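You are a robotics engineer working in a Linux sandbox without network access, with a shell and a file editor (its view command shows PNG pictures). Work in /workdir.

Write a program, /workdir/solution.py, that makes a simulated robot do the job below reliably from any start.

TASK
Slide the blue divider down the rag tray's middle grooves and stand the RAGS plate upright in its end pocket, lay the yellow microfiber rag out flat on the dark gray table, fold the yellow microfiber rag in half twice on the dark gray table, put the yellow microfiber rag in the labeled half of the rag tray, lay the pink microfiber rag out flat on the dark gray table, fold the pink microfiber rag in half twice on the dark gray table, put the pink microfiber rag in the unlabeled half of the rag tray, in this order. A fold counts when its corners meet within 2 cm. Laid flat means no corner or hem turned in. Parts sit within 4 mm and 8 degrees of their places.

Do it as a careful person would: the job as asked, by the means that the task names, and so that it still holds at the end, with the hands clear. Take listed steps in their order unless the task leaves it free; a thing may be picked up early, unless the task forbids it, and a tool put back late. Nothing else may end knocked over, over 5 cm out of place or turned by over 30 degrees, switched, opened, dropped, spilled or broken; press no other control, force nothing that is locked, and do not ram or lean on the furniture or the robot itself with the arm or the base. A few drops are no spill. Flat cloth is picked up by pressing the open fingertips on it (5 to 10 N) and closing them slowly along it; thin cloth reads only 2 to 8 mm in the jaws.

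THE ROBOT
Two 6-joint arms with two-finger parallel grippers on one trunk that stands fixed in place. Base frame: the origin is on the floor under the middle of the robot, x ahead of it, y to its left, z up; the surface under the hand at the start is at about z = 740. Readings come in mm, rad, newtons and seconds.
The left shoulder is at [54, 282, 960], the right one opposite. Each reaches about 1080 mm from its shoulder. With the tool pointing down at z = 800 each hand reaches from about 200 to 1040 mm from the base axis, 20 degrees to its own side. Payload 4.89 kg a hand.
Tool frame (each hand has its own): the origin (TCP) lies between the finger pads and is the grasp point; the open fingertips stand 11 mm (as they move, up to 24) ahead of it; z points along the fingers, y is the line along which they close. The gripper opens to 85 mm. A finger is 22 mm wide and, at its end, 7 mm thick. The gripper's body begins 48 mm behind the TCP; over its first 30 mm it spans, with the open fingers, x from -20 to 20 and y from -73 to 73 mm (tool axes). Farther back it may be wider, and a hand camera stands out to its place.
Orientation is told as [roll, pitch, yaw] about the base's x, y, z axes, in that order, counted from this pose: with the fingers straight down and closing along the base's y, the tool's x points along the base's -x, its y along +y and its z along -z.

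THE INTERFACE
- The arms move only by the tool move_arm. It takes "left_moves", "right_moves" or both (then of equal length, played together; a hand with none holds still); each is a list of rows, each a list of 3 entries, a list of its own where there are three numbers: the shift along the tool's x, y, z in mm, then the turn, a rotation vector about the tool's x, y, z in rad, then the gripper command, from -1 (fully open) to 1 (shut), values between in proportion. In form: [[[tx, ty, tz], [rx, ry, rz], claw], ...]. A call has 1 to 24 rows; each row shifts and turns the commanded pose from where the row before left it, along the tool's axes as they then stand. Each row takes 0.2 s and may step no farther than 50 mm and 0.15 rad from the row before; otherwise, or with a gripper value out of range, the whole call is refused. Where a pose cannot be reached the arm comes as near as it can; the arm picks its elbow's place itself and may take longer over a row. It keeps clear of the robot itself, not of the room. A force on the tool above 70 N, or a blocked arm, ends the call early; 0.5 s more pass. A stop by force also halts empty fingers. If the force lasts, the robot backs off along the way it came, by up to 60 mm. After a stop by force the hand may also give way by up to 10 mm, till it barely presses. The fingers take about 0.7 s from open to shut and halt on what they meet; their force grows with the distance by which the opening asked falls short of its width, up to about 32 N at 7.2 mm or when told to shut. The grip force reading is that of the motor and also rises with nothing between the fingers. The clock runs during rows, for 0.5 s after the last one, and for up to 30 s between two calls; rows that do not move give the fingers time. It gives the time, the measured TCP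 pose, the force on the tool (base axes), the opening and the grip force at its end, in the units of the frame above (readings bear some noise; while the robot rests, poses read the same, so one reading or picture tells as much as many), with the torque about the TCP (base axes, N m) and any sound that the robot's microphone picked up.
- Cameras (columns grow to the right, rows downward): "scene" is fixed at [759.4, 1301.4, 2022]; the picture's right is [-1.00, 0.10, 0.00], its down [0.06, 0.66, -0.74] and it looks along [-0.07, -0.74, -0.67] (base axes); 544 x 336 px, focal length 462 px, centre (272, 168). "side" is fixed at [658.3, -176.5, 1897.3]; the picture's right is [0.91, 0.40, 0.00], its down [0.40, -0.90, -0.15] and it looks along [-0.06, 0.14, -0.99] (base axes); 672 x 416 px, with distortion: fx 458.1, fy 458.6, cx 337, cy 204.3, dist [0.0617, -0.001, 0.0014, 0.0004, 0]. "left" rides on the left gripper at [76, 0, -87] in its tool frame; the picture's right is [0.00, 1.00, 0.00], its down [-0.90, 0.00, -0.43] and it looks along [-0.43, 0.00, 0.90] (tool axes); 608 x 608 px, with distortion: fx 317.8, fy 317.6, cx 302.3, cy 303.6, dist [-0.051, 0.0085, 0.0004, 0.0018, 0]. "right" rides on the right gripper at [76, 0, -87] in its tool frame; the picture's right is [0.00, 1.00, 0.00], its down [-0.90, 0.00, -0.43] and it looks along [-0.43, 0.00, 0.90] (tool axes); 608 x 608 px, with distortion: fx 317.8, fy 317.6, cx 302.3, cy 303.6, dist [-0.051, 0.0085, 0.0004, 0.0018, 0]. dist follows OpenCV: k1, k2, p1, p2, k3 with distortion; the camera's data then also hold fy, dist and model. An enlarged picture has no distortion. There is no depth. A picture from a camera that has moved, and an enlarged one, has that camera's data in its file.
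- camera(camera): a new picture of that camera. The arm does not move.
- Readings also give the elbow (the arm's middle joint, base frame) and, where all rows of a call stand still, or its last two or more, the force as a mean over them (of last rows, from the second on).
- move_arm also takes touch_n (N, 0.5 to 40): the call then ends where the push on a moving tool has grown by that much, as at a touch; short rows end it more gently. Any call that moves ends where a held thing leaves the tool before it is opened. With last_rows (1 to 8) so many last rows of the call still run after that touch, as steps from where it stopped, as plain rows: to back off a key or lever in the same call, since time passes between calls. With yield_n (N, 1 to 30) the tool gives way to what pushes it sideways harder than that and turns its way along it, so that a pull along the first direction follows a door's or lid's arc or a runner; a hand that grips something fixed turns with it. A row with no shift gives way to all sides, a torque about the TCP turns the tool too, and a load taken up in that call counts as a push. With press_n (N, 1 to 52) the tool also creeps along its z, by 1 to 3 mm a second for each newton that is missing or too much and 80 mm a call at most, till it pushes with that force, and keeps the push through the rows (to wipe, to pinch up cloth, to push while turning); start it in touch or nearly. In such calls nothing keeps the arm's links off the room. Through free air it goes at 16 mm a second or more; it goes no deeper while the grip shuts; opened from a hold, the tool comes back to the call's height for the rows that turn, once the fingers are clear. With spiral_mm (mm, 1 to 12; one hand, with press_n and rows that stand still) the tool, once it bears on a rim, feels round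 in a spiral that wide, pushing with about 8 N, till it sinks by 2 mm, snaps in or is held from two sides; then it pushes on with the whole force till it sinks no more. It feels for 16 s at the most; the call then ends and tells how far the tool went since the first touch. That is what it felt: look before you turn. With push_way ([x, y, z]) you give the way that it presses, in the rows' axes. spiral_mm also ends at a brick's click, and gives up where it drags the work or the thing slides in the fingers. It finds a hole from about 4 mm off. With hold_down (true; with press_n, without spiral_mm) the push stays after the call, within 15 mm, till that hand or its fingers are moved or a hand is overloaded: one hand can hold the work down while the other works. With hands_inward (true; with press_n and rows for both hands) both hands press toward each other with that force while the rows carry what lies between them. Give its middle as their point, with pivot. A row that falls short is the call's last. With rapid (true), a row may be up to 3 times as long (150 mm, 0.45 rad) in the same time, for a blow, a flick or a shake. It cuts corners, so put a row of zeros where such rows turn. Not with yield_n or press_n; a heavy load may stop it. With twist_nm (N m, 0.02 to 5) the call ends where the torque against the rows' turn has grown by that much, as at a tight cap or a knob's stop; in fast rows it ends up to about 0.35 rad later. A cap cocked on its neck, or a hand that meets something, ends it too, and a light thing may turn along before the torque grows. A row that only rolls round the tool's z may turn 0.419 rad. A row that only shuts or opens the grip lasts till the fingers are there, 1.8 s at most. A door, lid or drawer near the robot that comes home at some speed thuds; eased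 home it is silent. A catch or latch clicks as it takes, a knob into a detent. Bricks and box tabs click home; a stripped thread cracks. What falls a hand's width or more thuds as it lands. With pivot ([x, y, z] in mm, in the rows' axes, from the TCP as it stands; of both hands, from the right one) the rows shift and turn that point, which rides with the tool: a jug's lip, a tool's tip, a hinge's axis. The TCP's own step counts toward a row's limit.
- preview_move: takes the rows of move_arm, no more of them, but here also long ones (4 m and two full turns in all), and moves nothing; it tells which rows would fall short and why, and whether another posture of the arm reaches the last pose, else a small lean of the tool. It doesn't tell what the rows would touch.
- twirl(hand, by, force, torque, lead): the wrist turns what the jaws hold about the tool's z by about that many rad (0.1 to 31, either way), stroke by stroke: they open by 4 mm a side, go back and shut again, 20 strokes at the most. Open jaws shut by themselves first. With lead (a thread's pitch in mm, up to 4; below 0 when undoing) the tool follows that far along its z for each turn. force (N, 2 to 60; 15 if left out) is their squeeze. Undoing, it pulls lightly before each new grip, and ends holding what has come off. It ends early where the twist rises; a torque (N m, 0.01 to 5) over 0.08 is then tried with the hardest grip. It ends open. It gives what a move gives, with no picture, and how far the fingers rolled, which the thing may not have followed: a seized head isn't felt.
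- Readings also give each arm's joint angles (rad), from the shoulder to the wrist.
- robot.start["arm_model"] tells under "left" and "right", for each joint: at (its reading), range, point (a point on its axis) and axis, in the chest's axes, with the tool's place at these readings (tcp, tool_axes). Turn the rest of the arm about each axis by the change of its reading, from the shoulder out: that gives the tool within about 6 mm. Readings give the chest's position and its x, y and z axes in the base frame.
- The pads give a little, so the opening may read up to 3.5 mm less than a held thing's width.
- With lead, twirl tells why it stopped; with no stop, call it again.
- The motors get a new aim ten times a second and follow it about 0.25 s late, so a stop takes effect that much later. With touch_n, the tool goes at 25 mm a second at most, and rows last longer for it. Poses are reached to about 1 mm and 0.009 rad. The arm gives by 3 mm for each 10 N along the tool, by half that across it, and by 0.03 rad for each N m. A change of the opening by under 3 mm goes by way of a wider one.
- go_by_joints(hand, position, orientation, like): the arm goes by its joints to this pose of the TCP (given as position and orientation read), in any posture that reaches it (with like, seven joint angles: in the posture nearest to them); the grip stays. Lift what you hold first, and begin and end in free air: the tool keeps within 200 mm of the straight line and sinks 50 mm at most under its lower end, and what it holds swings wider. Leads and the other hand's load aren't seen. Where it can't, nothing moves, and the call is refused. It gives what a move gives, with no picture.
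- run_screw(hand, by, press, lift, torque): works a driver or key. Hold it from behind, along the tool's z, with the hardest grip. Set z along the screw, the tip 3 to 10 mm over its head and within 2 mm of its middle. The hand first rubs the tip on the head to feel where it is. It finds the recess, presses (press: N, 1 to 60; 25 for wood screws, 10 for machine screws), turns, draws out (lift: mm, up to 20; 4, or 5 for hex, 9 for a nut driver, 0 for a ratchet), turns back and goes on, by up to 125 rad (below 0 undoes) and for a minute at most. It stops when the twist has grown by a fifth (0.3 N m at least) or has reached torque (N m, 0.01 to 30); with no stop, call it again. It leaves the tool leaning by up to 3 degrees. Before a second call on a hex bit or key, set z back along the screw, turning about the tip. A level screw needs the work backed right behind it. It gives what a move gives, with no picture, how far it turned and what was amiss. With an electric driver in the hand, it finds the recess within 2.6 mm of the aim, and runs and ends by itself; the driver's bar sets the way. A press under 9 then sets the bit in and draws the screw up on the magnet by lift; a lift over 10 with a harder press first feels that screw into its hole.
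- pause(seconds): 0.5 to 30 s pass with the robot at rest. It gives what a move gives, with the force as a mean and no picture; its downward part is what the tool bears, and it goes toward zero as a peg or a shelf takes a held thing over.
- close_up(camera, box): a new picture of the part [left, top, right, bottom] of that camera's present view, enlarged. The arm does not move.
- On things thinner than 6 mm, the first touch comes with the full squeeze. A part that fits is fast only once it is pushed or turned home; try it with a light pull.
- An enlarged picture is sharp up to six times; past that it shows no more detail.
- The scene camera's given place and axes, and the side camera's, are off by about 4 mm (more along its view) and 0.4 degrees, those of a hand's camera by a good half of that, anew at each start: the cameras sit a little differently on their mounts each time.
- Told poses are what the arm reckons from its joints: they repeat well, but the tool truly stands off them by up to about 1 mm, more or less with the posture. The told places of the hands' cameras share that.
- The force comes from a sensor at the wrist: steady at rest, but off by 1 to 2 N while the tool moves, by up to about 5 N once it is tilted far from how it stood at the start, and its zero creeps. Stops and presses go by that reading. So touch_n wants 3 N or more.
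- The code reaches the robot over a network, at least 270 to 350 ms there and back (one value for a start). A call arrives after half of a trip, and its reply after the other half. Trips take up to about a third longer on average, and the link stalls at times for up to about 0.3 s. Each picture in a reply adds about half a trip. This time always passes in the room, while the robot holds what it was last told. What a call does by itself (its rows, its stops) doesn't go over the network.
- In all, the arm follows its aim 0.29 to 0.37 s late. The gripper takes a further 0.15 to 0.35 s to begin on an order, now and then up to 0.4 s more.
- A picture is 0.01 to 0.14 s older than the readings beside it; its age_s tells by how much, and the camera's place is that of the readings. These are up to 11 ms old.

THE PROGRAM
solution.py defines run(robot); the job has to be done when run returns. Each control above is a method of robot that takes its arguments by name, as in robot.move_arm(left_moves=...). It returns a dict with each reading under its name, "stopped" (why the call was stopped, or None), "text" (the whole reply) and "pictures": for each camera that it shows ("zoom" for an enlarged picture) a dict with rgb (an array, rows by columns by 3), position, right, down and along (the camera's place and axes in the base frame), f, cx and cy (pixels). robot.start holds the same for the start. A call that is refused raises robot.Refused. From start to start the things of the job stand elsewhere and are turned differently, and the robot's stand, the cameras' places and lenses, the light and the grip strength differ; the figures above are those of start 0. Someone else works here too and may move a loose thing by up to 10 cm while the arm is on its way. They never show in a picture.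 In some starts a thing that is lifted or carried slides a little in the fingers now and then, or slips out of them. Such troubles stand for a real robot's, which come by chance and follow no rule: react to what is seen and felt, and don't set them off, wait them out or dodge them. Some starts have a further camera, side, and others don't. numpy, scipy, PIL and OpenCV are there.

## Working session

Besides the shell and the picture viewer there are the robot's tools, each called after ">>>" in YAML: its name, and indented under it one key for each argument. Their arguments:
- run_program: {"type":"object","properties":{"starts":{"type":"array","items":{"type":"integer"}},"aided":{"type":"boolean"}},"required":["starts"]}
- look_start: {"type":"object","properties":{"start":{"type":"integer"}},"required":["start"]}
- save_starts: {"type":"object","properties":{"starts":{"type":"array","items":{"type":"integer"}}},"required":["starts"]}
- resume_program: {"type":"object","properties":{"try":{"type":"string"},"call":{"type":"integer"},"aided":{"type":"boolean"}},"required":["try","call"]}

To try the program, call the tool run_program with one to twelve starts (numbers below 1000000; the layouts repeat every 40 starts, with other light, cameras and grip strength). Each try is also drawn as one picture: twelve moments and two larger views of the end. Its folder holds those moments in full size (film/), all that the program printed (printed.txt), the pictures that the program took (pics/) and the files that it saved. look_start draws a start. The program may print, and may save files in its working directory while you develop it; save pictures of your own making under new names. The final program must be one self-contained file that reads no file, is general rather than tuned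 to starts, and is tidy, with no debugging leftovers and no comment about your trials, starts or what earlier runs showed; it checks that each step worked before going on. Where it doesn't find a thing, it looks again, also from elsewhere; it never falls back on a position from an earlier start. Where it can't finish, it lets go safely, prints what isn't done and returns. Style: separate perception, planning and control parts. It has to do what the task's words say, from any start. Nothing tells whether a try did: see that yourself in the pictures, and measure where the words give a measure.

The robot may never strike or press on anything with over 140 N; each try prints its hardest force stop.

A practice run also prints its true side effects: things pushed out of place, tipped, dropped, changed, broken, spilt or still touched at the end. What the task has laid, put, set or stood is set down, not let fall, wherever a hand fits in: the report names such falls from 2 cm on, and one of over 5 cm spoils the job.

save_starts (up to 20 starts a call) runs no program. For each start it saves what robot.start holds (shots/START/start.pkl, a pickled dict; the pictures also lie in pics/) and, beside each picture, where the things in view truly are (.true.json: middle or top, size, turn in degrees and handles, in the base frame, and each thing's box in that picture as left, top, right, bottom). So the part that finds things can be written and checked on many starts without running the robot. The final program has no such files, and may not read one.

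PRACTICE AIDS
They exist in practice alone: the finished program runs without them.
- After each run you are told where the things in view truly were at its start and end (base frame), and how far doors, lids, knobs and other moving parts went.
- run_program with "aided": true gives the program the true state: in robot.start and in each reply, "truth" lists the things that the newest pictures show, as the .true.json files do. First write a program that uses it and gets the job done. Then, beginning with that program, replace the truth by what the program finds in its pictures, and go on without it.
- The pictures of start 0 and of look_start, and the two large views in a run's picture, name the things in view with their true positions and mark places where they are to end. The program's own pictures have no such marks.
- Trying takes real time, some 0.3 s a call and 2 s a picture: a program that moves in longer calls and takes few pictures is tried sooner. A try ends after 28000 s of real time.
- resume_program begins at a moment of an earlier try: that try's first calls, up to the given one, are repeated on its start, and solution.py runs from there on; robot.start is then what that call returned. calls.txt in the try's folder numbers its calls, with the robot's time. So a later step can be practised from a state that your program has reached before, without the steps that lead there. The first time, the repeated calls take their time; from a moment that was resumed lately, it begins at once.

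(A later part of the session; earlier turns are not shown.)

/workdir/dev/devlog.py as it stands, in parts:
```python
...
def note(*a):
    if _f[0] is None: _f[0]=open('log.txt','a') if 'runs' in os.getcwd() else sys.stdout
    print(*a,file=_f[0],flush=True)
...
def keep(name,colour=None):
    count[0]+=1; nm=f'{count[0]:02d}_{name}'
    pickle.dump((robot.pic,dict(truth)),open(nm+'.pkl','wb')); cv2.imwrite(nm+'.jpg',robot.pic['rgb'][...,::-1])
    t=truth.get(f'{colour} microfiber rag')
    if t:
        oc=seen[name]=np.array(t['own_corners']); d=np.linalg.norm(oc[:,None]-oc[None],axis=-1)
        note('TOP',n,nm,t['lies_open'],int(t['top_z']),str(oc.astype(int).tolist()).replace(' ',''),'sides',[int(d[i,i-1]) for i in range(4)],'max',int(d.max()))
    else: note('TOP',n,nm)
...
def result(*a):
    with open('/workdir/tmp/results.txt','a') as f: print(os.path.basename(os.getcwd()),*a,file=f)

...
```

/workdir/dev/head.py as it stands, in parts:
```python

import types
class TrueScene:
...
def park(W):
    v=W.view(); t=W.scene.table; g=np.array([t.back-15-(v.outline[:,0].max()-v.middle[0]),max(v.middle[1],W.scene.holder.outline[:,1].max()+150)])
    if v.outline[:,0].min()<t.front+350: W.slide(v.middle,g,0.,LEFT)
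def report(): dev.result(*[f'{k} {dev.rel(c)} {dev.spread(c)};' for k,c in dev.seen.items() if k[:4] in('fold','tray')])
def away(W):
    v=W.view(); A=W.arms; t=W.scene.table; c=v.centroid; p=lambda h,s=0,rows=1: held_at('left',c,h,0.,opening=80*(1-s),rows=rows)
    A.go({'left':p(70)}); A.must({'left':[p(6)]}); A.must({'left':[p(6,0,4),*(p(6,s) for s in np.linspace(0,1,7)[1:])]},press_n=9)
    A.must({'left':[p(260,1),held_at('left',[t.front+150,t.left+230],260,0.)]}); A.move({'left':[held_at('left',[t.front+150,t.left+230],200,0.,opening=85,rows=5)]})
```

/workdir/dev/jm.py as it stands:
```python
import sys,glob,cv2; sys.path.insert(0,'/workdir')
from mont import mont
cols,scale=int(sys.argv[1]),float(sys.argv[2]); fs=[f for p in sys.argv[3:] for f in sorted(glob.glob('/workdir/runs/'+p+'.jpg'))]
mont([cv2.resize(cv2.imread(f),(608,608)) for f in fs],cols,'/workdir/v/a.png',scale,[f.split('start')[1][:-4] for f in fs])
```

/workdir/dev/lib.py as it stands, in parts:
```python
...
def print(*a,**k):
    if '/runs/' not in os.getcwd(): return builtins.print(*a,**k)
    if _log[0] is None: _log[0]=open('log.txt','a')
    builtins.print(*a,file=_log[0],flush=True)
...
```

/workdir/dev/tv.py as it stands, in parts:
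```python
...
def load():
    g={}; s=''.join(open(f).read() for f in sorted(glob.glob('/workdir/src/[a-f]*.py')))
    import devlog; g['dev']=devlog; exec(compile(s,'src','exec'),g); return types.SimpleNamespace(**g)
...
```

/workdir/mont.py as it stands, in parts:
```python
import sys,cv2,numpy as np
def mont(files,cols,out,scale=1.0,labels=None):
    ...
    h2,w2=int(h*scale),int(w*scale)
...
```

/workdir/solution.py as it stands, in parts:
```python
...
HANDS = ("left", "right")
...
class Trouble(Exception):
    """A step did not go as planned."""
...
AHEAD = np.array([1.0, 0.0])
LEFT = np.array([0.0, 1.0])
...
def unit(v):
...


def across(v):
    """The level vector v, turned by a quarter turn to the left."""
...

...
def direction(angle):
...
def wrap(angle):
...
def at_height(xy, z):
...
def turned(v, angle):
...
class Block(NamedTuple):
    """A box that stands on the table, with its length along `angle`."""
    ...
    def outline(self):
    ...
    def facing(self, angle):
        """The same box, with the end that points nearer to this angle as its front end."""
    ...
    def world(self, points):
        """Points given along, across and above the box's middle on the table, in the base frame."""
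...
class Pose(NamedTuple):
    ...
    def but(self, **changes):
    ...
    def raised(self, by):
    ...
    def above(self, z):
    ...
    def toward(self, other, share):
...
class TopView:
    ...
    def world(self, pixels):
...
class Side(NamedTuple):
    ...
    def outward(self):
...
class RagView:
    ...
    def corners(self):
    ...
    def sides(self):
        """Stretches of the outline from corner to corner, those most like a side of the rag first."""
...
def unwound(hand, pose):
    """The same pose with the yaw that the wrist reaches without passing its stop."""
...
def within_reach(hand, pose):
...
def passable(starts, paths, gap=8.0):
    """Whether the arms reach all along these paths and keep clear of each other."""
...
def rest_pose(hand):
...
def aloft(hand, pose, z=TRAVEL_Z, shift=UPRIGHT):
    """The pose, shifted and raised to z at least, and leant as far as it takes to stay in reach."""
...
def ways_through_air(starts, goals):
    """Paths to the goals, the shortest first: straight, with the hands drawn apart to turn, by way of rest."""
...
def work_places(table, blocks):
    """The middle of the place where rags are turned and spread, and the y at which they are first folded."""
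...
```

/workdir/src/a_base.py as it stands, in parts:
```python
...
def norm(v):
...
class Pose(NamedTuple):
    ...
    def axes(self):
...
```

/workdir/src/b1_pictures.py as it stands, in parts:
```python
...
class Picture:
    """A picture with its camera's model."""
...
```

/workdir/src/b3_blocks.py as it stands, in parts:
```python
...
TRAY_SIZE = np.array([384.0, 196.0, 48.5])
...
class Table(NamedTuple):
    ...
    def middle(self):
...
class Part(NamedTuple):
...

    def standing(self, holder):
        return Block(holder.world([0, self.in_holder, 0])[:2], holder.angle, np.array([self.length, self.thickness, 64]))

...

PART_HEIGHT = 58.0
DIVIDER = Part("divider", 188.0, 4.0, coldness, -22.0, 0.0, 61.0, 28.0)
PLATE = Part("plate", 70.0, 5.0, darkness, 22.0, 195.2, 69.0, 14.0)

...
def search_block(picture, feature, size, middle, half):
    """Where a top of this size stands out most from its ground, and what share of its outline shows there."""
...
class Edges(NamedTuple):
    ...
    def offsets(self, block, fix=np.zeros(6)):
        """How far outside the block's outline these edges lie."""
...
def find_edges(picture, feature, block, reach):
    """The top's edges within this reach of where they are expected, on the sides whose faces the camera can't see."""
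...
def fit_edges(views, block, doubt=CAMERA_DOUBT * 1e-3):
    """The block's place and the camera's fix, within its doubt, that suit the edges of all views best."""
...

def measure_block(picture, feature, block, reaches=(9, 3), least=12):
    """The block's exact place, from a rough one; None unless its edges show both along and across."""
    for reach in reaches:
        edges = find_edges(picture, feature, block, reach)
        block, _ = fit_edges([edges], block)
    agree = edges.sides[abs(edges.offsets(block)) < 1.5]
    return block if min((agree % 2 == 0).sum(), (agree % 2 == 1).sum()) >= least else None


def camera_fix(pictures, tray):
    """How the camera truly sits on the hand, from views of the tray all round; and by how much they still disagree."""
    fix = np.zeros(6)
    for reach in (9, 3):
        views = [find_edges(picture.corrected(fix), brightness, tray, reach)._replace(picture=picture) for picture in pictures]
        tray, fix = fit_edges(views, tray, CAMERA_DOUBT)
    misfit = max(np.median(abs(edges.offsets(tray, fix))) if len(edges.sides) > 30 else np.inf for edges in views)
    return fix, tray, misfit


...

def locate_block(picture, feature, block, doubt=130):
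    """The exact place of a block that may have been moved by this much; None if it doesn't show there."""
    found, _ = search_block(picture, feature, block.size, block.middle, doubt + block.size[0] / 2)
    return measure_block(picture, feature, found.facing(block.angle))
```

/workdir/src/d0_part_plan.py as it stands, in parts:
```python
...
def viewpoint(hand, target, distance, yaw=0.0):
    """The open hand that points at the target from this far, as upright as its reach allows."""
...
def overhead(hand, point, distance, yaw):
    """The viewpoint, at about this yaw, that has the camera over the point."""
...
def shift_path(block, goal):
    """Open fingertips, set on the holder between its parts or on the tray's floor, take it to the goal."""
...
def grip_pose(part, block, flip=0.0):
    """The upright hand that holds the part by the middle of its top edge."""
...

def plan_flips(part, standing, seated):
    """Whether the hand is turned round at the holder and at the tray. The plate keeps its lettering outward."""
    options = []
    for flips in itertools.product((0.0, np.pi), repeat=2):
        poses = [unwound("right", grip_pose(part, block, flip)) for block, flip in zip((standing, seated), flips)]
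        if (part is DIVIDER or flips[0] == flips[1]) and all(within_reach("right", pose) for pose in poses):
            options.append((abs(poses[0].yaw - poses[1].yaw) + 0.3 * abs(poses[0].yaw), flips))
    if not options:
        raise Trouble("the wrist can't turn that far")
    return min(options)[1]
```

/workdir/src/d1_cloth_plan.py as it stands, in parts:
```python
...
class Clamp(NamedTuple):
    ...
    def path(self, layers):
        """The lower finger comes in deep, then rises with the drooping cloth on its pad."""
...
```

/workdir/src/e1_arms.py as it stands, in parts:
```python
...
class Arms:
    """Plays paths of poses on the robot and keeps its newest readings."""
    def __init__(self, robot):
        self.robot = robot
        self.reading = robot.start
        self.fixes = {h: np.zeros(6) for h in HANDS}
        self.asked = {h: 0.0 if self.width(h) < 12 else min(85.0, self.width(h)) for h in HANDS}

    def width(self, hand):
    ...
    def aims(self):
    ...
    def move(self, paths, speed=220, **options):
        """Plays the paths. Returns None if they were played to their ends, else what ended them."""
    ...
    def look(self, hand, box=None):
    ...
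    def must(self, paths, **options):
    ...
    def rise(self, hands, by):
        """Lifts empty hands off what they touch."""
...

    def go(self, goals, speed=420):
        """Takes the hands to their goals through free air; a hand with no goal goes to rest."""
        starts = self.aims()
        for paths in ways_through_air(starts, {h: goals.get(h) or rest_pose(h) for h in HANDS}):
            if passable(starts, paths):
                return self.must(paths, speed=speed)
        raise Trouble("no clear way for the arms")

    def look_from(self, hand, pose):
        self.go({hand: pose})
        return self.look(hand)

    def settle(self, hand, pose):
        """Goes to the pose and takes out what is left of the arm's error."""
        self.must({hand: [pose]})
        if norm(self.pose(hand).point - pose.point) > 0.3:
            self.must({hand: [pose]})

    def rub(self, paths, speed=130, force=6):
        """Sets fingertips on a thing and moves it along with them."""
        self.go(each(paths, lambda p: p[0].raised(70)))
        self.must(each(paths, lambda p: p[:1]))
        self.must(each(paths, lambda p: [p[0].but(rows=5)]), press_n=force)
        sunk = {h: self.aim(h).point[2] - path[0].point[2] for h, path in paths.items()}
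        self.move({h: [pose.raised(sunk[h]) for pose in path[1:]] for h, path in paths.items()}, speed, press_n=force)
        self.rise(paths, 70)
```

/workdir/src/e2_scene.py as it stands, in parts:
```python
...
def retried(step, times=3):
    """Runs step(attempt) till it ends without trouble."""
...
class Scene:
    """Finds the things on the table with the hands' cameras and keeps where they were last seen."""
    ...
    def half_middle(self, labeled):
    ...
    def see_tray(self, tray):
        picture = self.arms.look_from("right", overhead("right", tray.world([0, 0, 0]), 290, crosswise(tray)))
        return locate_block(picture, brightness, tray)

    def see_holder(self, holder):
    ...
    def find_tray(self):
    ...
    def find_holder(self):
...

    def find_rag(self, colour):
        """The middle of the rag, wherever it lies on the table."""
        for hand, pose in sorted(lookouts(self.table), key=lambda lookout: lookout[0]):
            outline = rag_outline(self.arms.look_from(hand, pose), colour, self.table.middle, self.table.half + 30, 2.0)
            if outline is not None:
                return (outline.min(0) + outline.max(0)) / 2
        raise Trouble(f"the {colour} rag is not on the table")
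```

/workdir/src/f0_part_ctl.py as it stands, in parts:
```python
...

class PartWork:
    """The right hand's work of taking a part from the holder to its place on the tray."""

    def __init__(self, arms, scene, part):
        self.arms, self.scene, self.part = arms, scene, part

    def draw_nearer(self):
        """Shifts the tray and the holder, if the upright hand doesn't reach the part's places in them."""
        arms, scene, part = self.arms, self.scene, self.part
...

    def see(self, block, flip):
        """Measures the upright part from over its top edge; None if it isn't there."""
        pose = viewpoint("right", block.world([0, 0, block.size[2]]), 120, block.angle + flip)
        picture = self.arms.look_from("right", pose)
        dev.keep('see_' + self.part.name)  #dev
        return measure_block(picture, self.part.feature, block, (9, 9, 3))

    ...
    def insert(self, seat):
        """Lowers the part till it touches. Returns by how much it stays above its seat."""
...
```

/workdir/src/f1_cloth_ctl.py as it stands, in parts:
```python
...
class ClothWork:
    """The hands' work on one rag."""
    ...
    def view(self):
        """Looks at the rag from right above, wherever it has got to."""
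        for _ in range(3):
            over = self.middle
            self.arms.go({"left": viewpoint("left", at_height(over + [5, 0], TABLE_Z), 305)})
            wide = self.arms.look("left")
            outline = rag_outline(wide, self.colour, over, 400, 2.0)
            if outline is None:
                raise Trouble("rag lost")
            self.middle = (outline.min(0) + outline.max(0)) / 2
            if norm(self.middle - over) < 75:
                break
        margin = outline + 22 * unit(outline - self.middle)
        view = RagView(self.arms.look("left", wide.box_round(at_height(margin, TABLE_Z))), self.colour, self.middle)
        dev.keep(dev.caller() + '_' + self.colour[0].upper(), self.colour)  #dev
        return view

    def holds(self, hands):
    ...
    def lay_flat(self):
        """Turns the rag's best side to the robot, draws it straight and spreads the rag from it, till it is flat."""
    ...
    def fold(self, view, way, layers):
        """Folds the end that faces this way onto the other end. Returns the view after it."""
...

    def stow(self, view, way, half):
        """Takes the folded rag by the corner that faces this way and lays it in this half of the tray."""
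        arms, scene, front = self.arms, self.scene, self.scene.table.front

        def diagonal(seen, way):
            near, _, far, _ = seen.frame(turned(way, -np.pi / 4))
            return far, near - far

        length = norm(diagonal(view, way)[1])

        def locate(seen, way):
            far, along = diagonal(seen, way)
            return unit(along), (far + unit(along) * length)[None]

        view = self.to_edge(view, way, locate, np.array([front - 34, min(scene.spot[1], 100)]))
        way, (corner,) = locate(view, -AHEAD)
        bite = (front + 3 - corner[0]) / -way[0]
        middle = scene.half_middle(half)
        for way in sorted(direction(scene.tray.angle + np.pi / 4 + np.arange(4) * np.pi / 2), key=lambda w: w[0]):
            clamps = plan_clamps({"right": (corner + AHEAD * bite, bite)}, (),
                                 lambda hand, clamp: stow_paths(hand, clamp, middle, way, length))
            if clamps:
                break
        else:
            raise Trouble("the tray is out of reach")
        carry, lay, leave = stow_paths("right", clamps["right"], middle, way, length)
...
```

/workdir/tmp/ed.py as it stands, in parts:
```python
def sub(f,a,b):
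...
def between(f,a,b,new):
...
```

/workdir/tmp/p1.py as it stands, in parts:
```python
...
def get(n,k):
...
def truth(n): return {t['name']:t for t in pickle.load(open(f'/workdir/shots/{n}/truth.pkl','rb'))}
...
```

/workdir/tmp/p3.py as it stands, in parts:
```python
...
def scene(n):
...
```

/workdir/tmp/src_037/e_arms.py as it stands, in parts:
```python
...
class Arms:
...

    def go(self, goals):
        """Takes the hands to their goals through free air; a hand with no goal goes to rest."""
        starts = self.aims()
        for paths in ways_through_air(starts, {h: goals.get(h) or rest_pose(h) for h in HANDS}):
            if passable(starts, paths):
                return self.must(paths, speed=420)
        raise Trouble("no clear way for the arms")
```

```bash
cd /workdir/tmp; cat > p5.py <<'E'
from p3 import *
import os
run=sys.argv[1]
for n in sys.argv[2:]:
  for f in sorted(glob.glob(f'/workdir/runs/{run}_start{n}/*.pkl')):
    if not any(k in f for k in('gripped','hover','stuck')): continue
    p,t=pickle.load(open(f,'rb')); P=L.Picture(p)
    # tool frame from camera
    y=P.axes[0]; z=0.9*P.axes[2]-0.43*P.axes[1]; z/=np.linalg.norm(z); x=np.cross(y,z); R=np.array([x,y,z]); tcp=P.eye-np.array([76,0,-87])@R
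    o=[]
    for k in('tray divider','label plate'):
        c=R@(np.array(t[k]['centre'])-tcp)
        if np.linalg.norm(c)<60 and abs(c[1])<8: o+=[k[-7:],c.round(1),'tilt',t[k].get('tilt'),t[k].get('foot_top_z')]
    print(n,os.path.basename(f)[:-4],*o)
E
python3 p5.py 039 0 4 7 9 10 17 5 | awk '!(/stuck/ && c[$1]++>0)' | awk '!(/hover/ && h[$1]++>2)'; cd ..; python3 dev/jm.py 6 .52 '039_start7/0[3-6]*' '039_start10/0[4-7]*' '039_start9/0[3-5]*' '039_start17/0[7-9]*' '039_start1/*8_h*' '039_start8/*8_h*' '039_start5/*9_h*' '039_start0/*see_plate'
```

```text
0 03_gripped divider [-1.3  0.6 24.1] tilt 0 [746.0, 804.0]
0 04_hover divider [-0.7  0.4 23.8] tilt 0 [877.0, 936.0]
0 07_gripped l plate [ 0.2 -0.3 39.1] tilt 1 [746.0, 804.0]
0 08_hover l plate [-0.1  0.5 39.1] tilt 0 [831.0, 889.0]
4 03_gripped divider [-1.7  0.1 24.7] tilt 0 [746.0, 804.0]
4 04_hover divider [-2.1 -0.2 24.5] tilt 0 [878.0, 937.0]
4 07_gripped l plate [-2.2 -0.5 39.1] tilt 0 [746.0, 804.0]
4 08_hover l plate [-0.3  0.3 39.6] tilt 0 [832.0, 890.0]
7 03_gripped divider [ 0.5 -1.1 24.8] tilt 0 [746.0, 804.0]
7 04_hover divider [ 0.   0.2 34.1] tilt 0 [869.0, 928.0]
7 05_stuck divider [ 0.5  0.6 34.2] tilt 0 [744.0, 803.0]
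7 06_hover divider [ 0.5  0.1 34.3] tilt 0 [869.0, 927.0]
7 08_hover divider [ 0.7  0.5 39. ] tilt 4 [859.0, 929.0]
9 03_gripped divider [ 1.6 -0.5 24.5] tilt 0 [746.0, 804.0]
9 04_hover divider [-0.   0.7 28.2] tilt 0 [875.0, 933.0]
9 05_stuck divider [ 0.6  0.4 28.7] tilt 0 [744.0, 803.0]
9 06_hover divider [ 0.3  0.9 28.2] tilt 0 [874.0, 933.0]
9 08_hover divider [-0.   0.5 28.3] tilt 0 [875.0, 933.0]
10 04_gripped divider [-1.2  0.6 25.2] tilt 0 [746.0, 804.0]
10 05_hover divider [ 0.3  0.3 25.2] tilt 0 [878.0, 937.0]
10 06_stuck divider [-0.9  0.6 25.5] tilt 2 [783.0, 849.0]
10 07_hover divider [-1.  -0.2 30. ] tilt 1 [872.0, 934.0]
10 09_hover divider [-1.3 -0.4 30.1] tilt 3 [869.0, 937.0]
17 03_gripped divider [ 1.  -0.  25.1] tilt 0 [746.0, 804.0]
17 04_hover divider [ 1.2  0.7 24.9] tilt 0 [879.0, 938.0]
17 07_gripped l plate [-0.9  0.3 38.5] tilt 1 [746.0, 805.0]
17 08_hover l plate [-2.7 -0.7 38.3] tilt 0 [832.0, 890.0]
17 09_stuck l plate [-5.8 -0.4 35.3] tilt 16 [752.0, 827.0]
17 10_hover l plate [-4.8 -0.4 34.7] tilt 16 [827.0, 902.0]
5 03_gripped divider [-1.9  0.7 25.1] tilt 0 [746.0, 804.0]
5 04_hover divider [-1.  -1.6 24.9] tilt 0 [876.0, 935.0]
5 07_gripped l plate [-2.1 -0.1 38.6] tilt 2 [746.0, 804.0]
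5 08_hover l plate [-1.3 -1.8 38.7] tilt 1 [834.0, 892.0]
5 09_hover l plate [-1.3 -1.  39.1] tilt 0 [831.0, 889.0]
```

View /workdir/v/a.png

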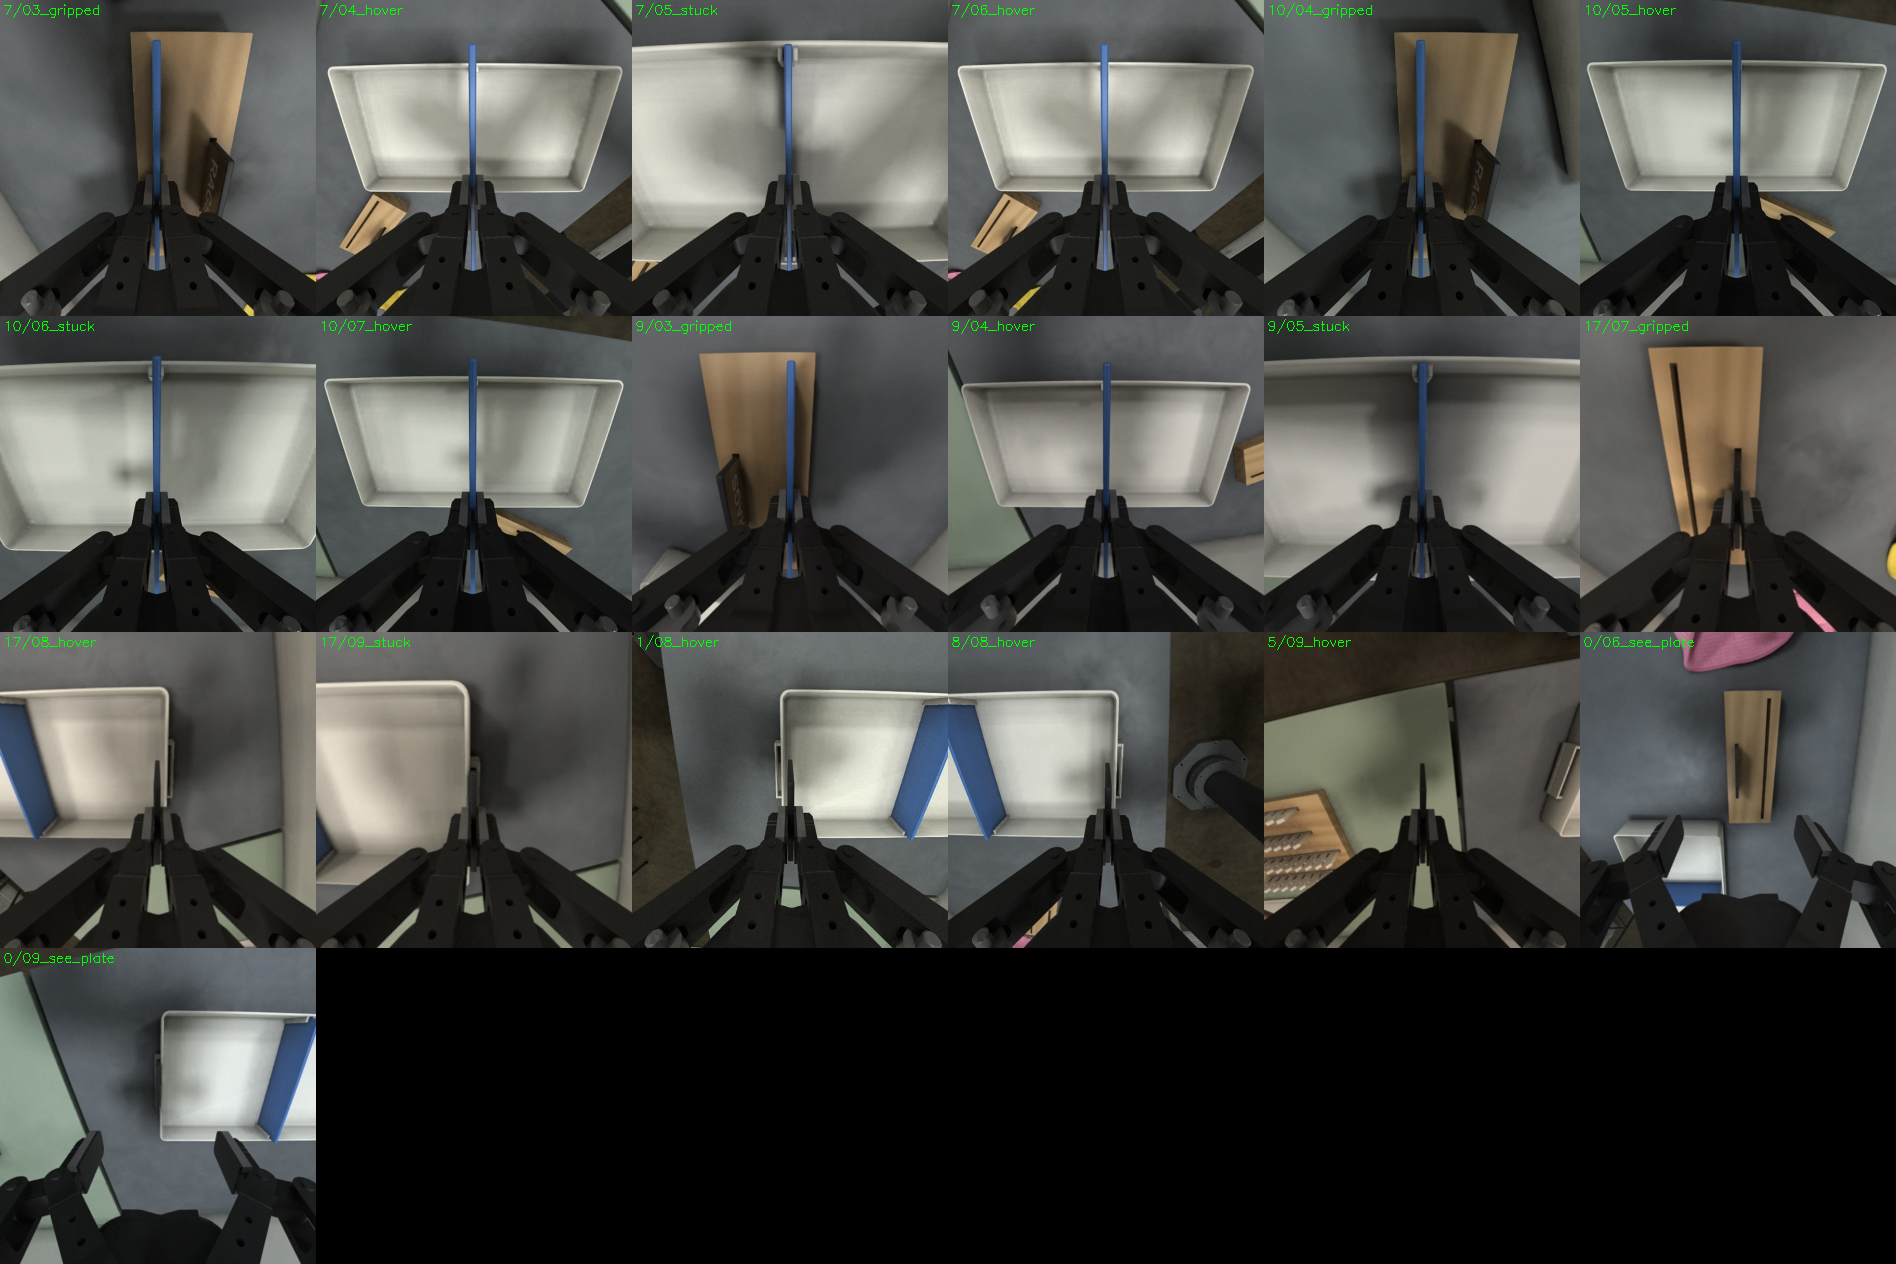

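```bash
cd /workdir/tmp; ls ../runs/039_start2/pics | head -8; cat > p4.py <<'E'
from p3 import *
import json
def pic(f):
    d=json.load(open(f[:-4]+'.json')); d['rgb']=cv2.imread(f)[...,::-1]; return L.Picture(d)
if __name__=='__main__':
    f=sorted(glob.glob('/workdir/runs/039_start2/pics/*right.png'))[2]; print(f); P=pic(f); _,tray,_=scene(2)
    b,s=L.search_block(P,L.brightness,L.TRAY_SIZE,tray.middle,322); print(b.middle-tray.middle,b.angle,tray.angle,s)
    for r in (9,3):
        e=L.find_edges(P,L.brightness,b,r); print([(k,e.offsets(b)[e.sides==k].round(1)[::4]) for k in range(4)]); b,_=L.fit_edges([e],b)
E
python3 p4.py
```

```text
000_left.json
000_left.png
000_right.json
000_right.png
000_scene.json
000_scene.png
000_side.json
000_side.png
/workdir/runs/039_start2/pics/006_right.png
[-3.  0.] 1.0 4.136430327226561 0.93777037
[(0, array([-2.7, -2.8, -3. , -3. , -3.3, -3.3, -3.3])), (1, array([-2.9, -2.8, -2.9, -3. , -3.1, -3.2, -3.2, -3.3, -3.5, -3.4, -3.6, -3.6, -3.8])), (2, array([-1. , -0.8, -0.8, -1. , -1.3, -1.4, -1.1])), (3, array([1.9, 1.6, 1.9, 1.6, 1.3, 1.1, 1. , 0.7, 0.8, 0.5, 0.3, 0.1, 0.2]))]
[(0, array([-2. , -2. , -2.1, -2.2, -2.1, -2. , -2.2, -2. , -2.1, -2.1, -2.1, -2.1, -2.1])), (1, array([-1.2, -1.1, -1.1, -1.1, -1.2, -1.1, -1.1, -1.1, -1.2, -1. , -1.1, -1.1, -1.1])), (2, array([-2.1, -2.1, -2.1, -2. , -2. , -2.2, -2.1, -2.1, -2.1, -2.1, -2.2, -2.2, -1.8])), (3, array([-0.6, -0.9, -0.7, -0.8, -1.1, -1.2, -1.2, -1.4, -1.2, -1.4, -1.6, -1.6, -1.5]))]
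```

```bash
cd /workdir; cat > tmp/e1.py <<'E'
import sys; sys.path.insert(0,'/workdir/tmp')
from ed import *
b3='/workdir/src/b3_blocks.py'
between(b3,'def measure_block(','def camera_fix(','''def measure_block(picture, feature, block, tolerance=1.5):
    """The block's exact place, from a rough one; None unless its edges show both along and across."""
    for reach in (9, 9, 3):
        edges = find_edges(picture, feature, block, reach)
        block, _ = fit_edges([edges], block)
    agree = edges.sides[abs(edges.offsets(block)) < tolerance]
    return block if min((agree % 2 == 0).sum(), (agree % 2 == 1).sum()) >= 12 else None


''')
between(b3,'\n\ndef locate_block(',None,'')
sub(b3,'195.2, 69.0, 14.0)','195.2, 69.0, 23.0)')
between(b3,'    def standing(self, holder):','PART_HEIGHT =','''    def upright(self, middle, angle, top):
        return Block(middle[:2], angle, np.array([self.length, self.thickness, top]))

    def standing(self, holder):
        return self.upright(holder.world([0, self.in_holder, 0]), holder.angle, 64.0)

    def seated(self, tray):
        return self.upright(tray.world([self.in_tray, 0, 0]), tray.angle - np.pi / 2, self.seat_top)


''')
s='/workdir/src/e2_scene.py'
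sub(s,'''        return locate_block(picture, brightness, tray)
''','''        found, score = search_block(picture, brightness, TRAY_SIZE, tray.middle, 320)
        return measure_block(picture, brightness, found.facing(tray.angle), 3.5) if score > 0.4 else None
''')
e='/workdir/src/e1_arms.py'
sub(e,'''        self.asked = {h''','''        self.loaded = set()
        self.asked = {h''')
between(e,'    def go(self','    def look_from','''    def go(self, goals):
        """Takes the hands to their goals through free air; a hand with no goal goes to rest. Loads stay held."""
        starts = self.aims()
        goals = {h: goals.get(h) or rest_pose(h) for h in HANDS}
        goals.update({h: goals[h].but(opening=0.0) for h in self.loaded})
        for paths in ways_through_air(starts, goals):
            if passable(starts, paths):
                return self.must(paths, speed=220 if self.loaded else 420)
        raise Trouble("no clear way for the arms")

''')
between(e,'    def settle(','    def rub(','''    def settle(self, hand, pose):
        """Goes to the pose and takes out what is left of the arm's error."""
        for _ in range(4):
            self.must({hand: [pose]})
            now = self.pose(hand)
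            dev.note('  residual', ((now.point - pose.point) @ pose.axes * 10).round(), round(wrap(now.yaw - pose.yaw) * 1e3), now.lean * 1e3)  #dev
            if norm(now.point[:2] - pose.point[:2]) < 0.35 and abs(wrap(now.yaw - pose.yaw)) < 0.003:
                return

''')
d='/workdir/src/d0_part_plan.py'
between(d,'def plan_flips(',None,'''def plan_flips(part, standing, goal):
    """Whether the hand is turned round where it takes the part and where it puts it. The plate's front ends outward."""
    options = []
    for flips in itertools.product((0.0, np.pi), repeat=2):
        poses = [unwound("right", grip_pose(part, block, flip)) for block, flip in zip((standing, goal), flips)]
        if all(within_reach("right", pose) for pose in poses):
            travel = abs(poses[0].yaw - poses[1].yaw) + 0.3 * abs(poses[0].yaw)
            options.append((part is PLATE and flips[0] != flips[1], travel, flips))
    if not options:
        raise Trouble(f"the hand doesn't reach the {part.name} upright")
    return min(options)[-1]
''')
f='/workdir/src/f0_part_ctl.py'
between(f,'    def see(self',None,'''    def holds(self):
        return "right" in self.arms.loaded and self.arms.width("right") > 1

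    def grasp(self, expected):
        """Measures the upright part where it is expected, grips it and lifts it. False if it isn't there."""
        arms, part = self.arms, self.part
        flip, self.flip = plan_flips(part, expected, part.seated(self.scene.tray))
        over = expected.world([0, 0, expected.size[2]]) - at_height(direction(expected.angle + flip) * (part.length - 70) / 2, 0)
        picture = arms.look_from("right", overhead("right", over, 110, expected.angle + flip))
        standing = measure_block(picture, part.feature, expected)
        dev.keep('see_' + part.name); dev.note('standing', standing and (standing.middle, round(np.degrees(standing.angle), 2), standing.middle - expected.middle))  #dev
        if standing is None:
            return False
        grip = grip_pose(part, standing, flip)
        arms.must({"right": [aloft("right", grip.but(opening=26), grip.point[2] + part.grip + 12)]})
        arms.settle("right", grip.but(opening=26, rows=2))
        arms.must({"right": [grip.but(opening=10), grip.but(rows=2)]})
        if abs(arms.width("right") - part.thickness) > 2.5:
            self.let_go()
            return False
        arms.loaded.add("right")
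        self.offset = (grip.point - arms.pose("right").point) @ grip.axes[:, 0]
        arms.look("right"); dev.keep('gripped'); dev.note('offset', round(self.offset, 2))  #dev
        arms.must({"right": [grip.raised(28).but(rows=4), aloft("right", grip, CARRY_Z)]}, speed=150)
        return True

    def take_from_holder(self):
        for _ in range(3):
            self.draw_nearer()
            if self.grasp(self.part.standing(self.scene.holder)):
                return True
            self.scene.find_holder()
        return False

    def lower(self, pose, by):
        """Lowers the part from this far above the pose till it touches. Returns by how much it stays above."""
        self.arms.settle("right", pose.raised(by))
        self.arms.move({"right": [pose.raised(-6).but(rows=int(by / 1.6))]}, touch_n=3.5)
        if not self.holds():
            raise Trouble(f"the {self.part.name} has slipped out of the fingers")
        now = self.arms.pose("right"); dev.note('  ended', ((now.point - pose.point) @ pose.axes * 10).round(), round(wrap(now.yaw - pose.yaw) * 1e3), now.lean * 1e3, self.arms.reading['right_moment'])  #dev
        return self.arms.pose("right").point[2] - pose.point[2]

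    def let_go(self):
        pose = self.arms.aim("right")
        self.arms.loaded.clear()
        self.arms.move({"right": [pose.but(opening=14), pose.but(opening=24)]})
        self.arms.rise(["right"], 50)

    def stand_in_tray(self):
        """Stands the part on its edge on the tray's floor and lets go. Returns it as it stands."""
        part = self.part
        self.scene.find_tray()
        tray = self.scene.tray
        standing = part.upright(tray.world([0 if part is DIVIDER else 95, 0, 0]), tray.angle, 3 + PART_HEIGHT)
        pose = grip_pose(part, standing, plan_flips(part, standing, standing)[0])
        self.arms.go({"right": aloft("right", pose, CARRY_Z)})
        self.lower(pose, 40)
        self.let_go()
        return standing

    def aim(self):
        """Holds the part over its place and measures the tray. Returns the pose in which the part is seated."""
        arms, scene, part = self.arms, self.scene, self.part
        for _ in range(4):
            seated = part.seated(scene.tray)
            inward = -direction(scene.tray.angle) * (0 if part is DIVIDER else 18)
            picture = arms.look_from("right", aloft("right", grip_pose(part, seated, self.flip), CARRY_Z, inward))
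            tray = measure_block(picture, brightness, scene.tray)
            dev.keep('hover'); dev.note('tray', tray and (tray.middle - scene.tray.middle, round(np.degrees(tray.angle - scene.tray.angle), 2)))  #dev
            if tray and norm(part.seated(tray).middle - seated.middle) < 6:
                scene.tray = tray
                seat = grip_pose(part, part.seated(tray), self.flip)
                return seat.but(point=seat.point - seat.axes[:, 0] * self.offset)
            scene.find_tray()
        raise Trouble("the tray can't be measured")

    def is_seated(self):
        """Seen from the side, against the tray's white floor, the top edge tells both place and height."""
        scene, part = self.scene, self.part
        seated = part.seated(scene.tray)
        views = [viewpoint("right", seated.world([0, 0, seated.size[2]]), 110, scene.tray.angle + np.pi + slew)
                 for slew in (0, 0.3, -0.3)]
        picture = self.arms.look_from("right", max(views, key=lambda pose: within_reach("right", pose)))
        scene.tray = measure_block(picture, brightness, scene.tray) or scene.tray
        seated = part.seated(scene.tray)
        seen = measure_block(picture, part.feature, seated)
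        dev.keep('seated'); dev.result(part.name, 'seen', seen and (turned(seen.middle - seated.middle, -seated.angle), round(np.degrees(seen.angle - seated.angle), 1)))  #dev
        return seen is not None and norm(seen.middle - seated.middle) < 2.5 and abs(seen.angle - seated.angle) < 0.05

    def install(self, attempt):
        """One try; a later one begins with the part in the hand, or wherever it has got to."""
        arms, part = self.arms, self.part
        if self.holds():
            if not self.grasp(self.stand_in_tray()):
                raise Trouble(f"the {part.name} has fallen over")
        else:
            arms.loaded.clear()
            if not self.take_from_holder():
                raise Trouble(f"the {part.name} is not in its holder")
        seat = self.aim()
        nudge = NUDGES[attempt % len(NUDGES)]
        short = self.lower(seat.but(point=seat.point + seat.axes[:, :2] @ nudge), 64 + PART_HEIGHT - part.seat_top)
        dev.result(part.name, nudge, 'short', round(short, 1))  #dev
        if short > 16:
            arms.look("right"); dev.keep('stuck')  #dev
            arms.must({"right": [aloft("right", seat, CARRY_Z)]}, speed=100)
            raise Trouble(f"the {part.name} catches on an edge")
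        self.let_go()
        if not self.is_seated():
            raise Trouble(f"the {part.name} doesn't sit in its place")
''')
sub(f,'class PartWork:','''CARRY_Z = 885.0
NUDGES = ((0, 0), (0, 0), (0.8, 0), (-0.8, 0), (0, 0.7), (0, -0.7))


class PartWork:''')
sub(f,'''arms, scene, part

    def draw''','''arms, scene, part
        self.flip = self.offset = 0.0

    def draw''')
f='/workdir/src/f1_cloth_ctl.py'
between(f,'            if outline is None:\n                raise Trouble("rag lost")','            if norm(self.middle - over)','''            self.middle = self.scene.find_rag(self.colour) if outline is None else (outline.min(0) + outline.max(0)) / 2
''')
sub(f,'''            if norm(self.middle - over) < 75:
                break
''','''            if outline is not None and norm(self.middle - over) < 75:
                break
        else:
            raise Trouble(f"the {self.colour} rag can't be seen from above")
''')
sub(f,'def stow(self, view, way, half):','def stow(self, view, way, labeled):'); sub(f,'scene.half_middle(half)','scene.half_middle(labeled)')
sub('/workdir/src/e2_scene.py','''    def find_rag(''','''    def choose_work_places(self):
        self.spot, self.fold_y = work_places(self.table, self.blocks)

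    def find_rag(''')
E
python3 tmp/e1.py
cat > dev/t_r.py <<'E'

def drop_test(A,S,p,rng):
    W=PartWork(A,S,p); W.take_from_holder(); a=A.aim('right'); b=unwound('right',aloft('right',grip_pose(p,p.seated(S.tray),W.flip),CARRY_Z)); m=a.toward(b,rng.uniform(.05,1.05))
    A.must({'right':[m,m.but(opening=14)]}); A.loaded.clear(); A.robot.pause(seconds=1)
    A.look_from('right',viewpoint('right',at_height(m.point[:2]+[40,0],740),300)); dev.keep('drop_wide_'+p.name)
    t=dev.truth[{'divider':'tray divider','plate':'label plate'}[p.name]]; dev.result('drop',p.name,t['centre'],t['yaw'],t['tilt'])
    if t['centre'][2]>700:
        for yaw in (-.9,.9): A.look_from('right',overhead('right',np.array(t['centre']),190,yaw)); dev.keep('drop_'+p.name)
def run(robot):
    A=Arms(dev.Spy(robot)); S=Scene(A)
    try:
        retried(S.survey); home=S.tray; pickle.dump(A.fixes,open('fixes.pk','wb'))
        for p in (DIVIDER,PLATE):
            if dev.var>=2: drop_test(A,S,p,np.random.default_rng(dev.n+int(p.length)))
            else: retried(PartWork(A,S,p).install,5)
        if norm(S.tray.middle-home.middle)>20:
            S.find_tray(); A.rub({'right':shift_path(S.tray,home)},60,12); S.find_tray(); dev.result('back',S.tray.middle-home.middle)
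        dev.result('done',A.reading['clock'])
    except Trouble as e: dev.note('TROUBLE',e); dev.result('TROUBLE',e); A.look('right'); dev.keep('trouble')
    A.loaded.clear()
    try:
        S.choose_work_places(); WW={c:ClothWork(A,S,c,S.find_rag(c)) for c in('yellow','pink')}; W=WW['pink' if dev.var%2 else 'yellow']; C=W.colour[0].upper()
        park(WW['pink'])
        if dev.var%2: away(WW['yellow'])
        v=W.lay_flat(); dev.result('flat',dev.corners(W.colour)[:,2]-740,A.reading['clock'])
        v=W.fold(v,-AHEAD,1); dev.seen['fold1']=dev.seen['fold_'+C]; v=W.fold(v,LEFT,2); W.stow(v,unit([1,1]),not dev.var%2)
    except Trouble as e: dev.note('TROUBLE',e); dev.result('TROUBLE',e)
    report()
E
sed -i 's/^import types/import types,pickle/' dev/head.py
cat > dev/res.sh <<'E'
#!/bin/bash
sort -s -k1,1 /workdir/tmp/results.txt | sed 's/^[0-9]*_start//; s/np.float64//g; s/array//g' | awk '{k=$1; $1=""; if(k!=p){printf "\n%s:",k; p=k}; printf "%s;",$0}' | cut -c1-${1:-600}; echo
E
chmod +x dev/res.sh; cat dev/head.py dev/t_r.py > tmp/t.py; python3 build.py tmp/t.py; python3 -m pyflakes solution.py 2>&1 | head; : > tmp/results.txt
```

```text
1706 lines
python3.13: No module named pyflakes
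```

```bash
cd /workdir; cat > dev/lint.py <<'E'
import ast,builtins,sys,re
src=open('/workdir/solution.py').read(); t=ast.parse(src)
bound=set(dir(builtins)); used={}; attrs=set(); defs={}
for n in ast.walk(t):
    if isinstance(n,ast.Name): (used.setdefault(n.id,n.lineno) if isinstance(n.ctx,ast.Load) else bound.add(n.id))
    elif isinstance(n,(ast.FunctionDef,ast.ClassDef)): bound.add(n.name); defs[n.name]=n.lineno
    elif isinstance(n,ast.arg): bound.add(n.arg)
    elif isinstance(n,ast.alias): bound.add((n.asname or n.name).split('.')[0])
    elif isinstance(n,ast.ExceptHandler) and n.name: bound.add(n.name)
    elif isinstance(n,ast.Attribute): attrs.add(n.attr)
print('undefined',{k:v for k,v in used.items() if k not in bound})
top=[x.id for n in t.body if isinstance(n,ast.Assign) for x in ast.walk(n) if isinstance(x,ast.Name) and isinstance(x.ctx,ast.Store)]
print('unused',[k for k in [*defs,*top] if k not in used and k not in attrs and not k.startswith('__') and k!='run'])
stored={n.attr for n in ast.walk(t) if isinstance(n,ast.Attribute) and isinstance(n.ctx,ast.Store)}|set(defs)|{n.target.id for n in ast.walk(t) if isinstance(n,ast.AnnAssign)}
print('attrs',{(n.attr,n.lineno) for n in ast.walk(t) if isinstance(n,ast.Attribute) and isinstance(n.value,ast.Name) and n.value.id in('self','arms','scene','part') and n.attr not in stored and n.attr[0]!='_'})
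E
python3 dev/lint.py
```

```text
undefined {}
unused ['prefix', 'pixel', 'allows']
attrs set()
```

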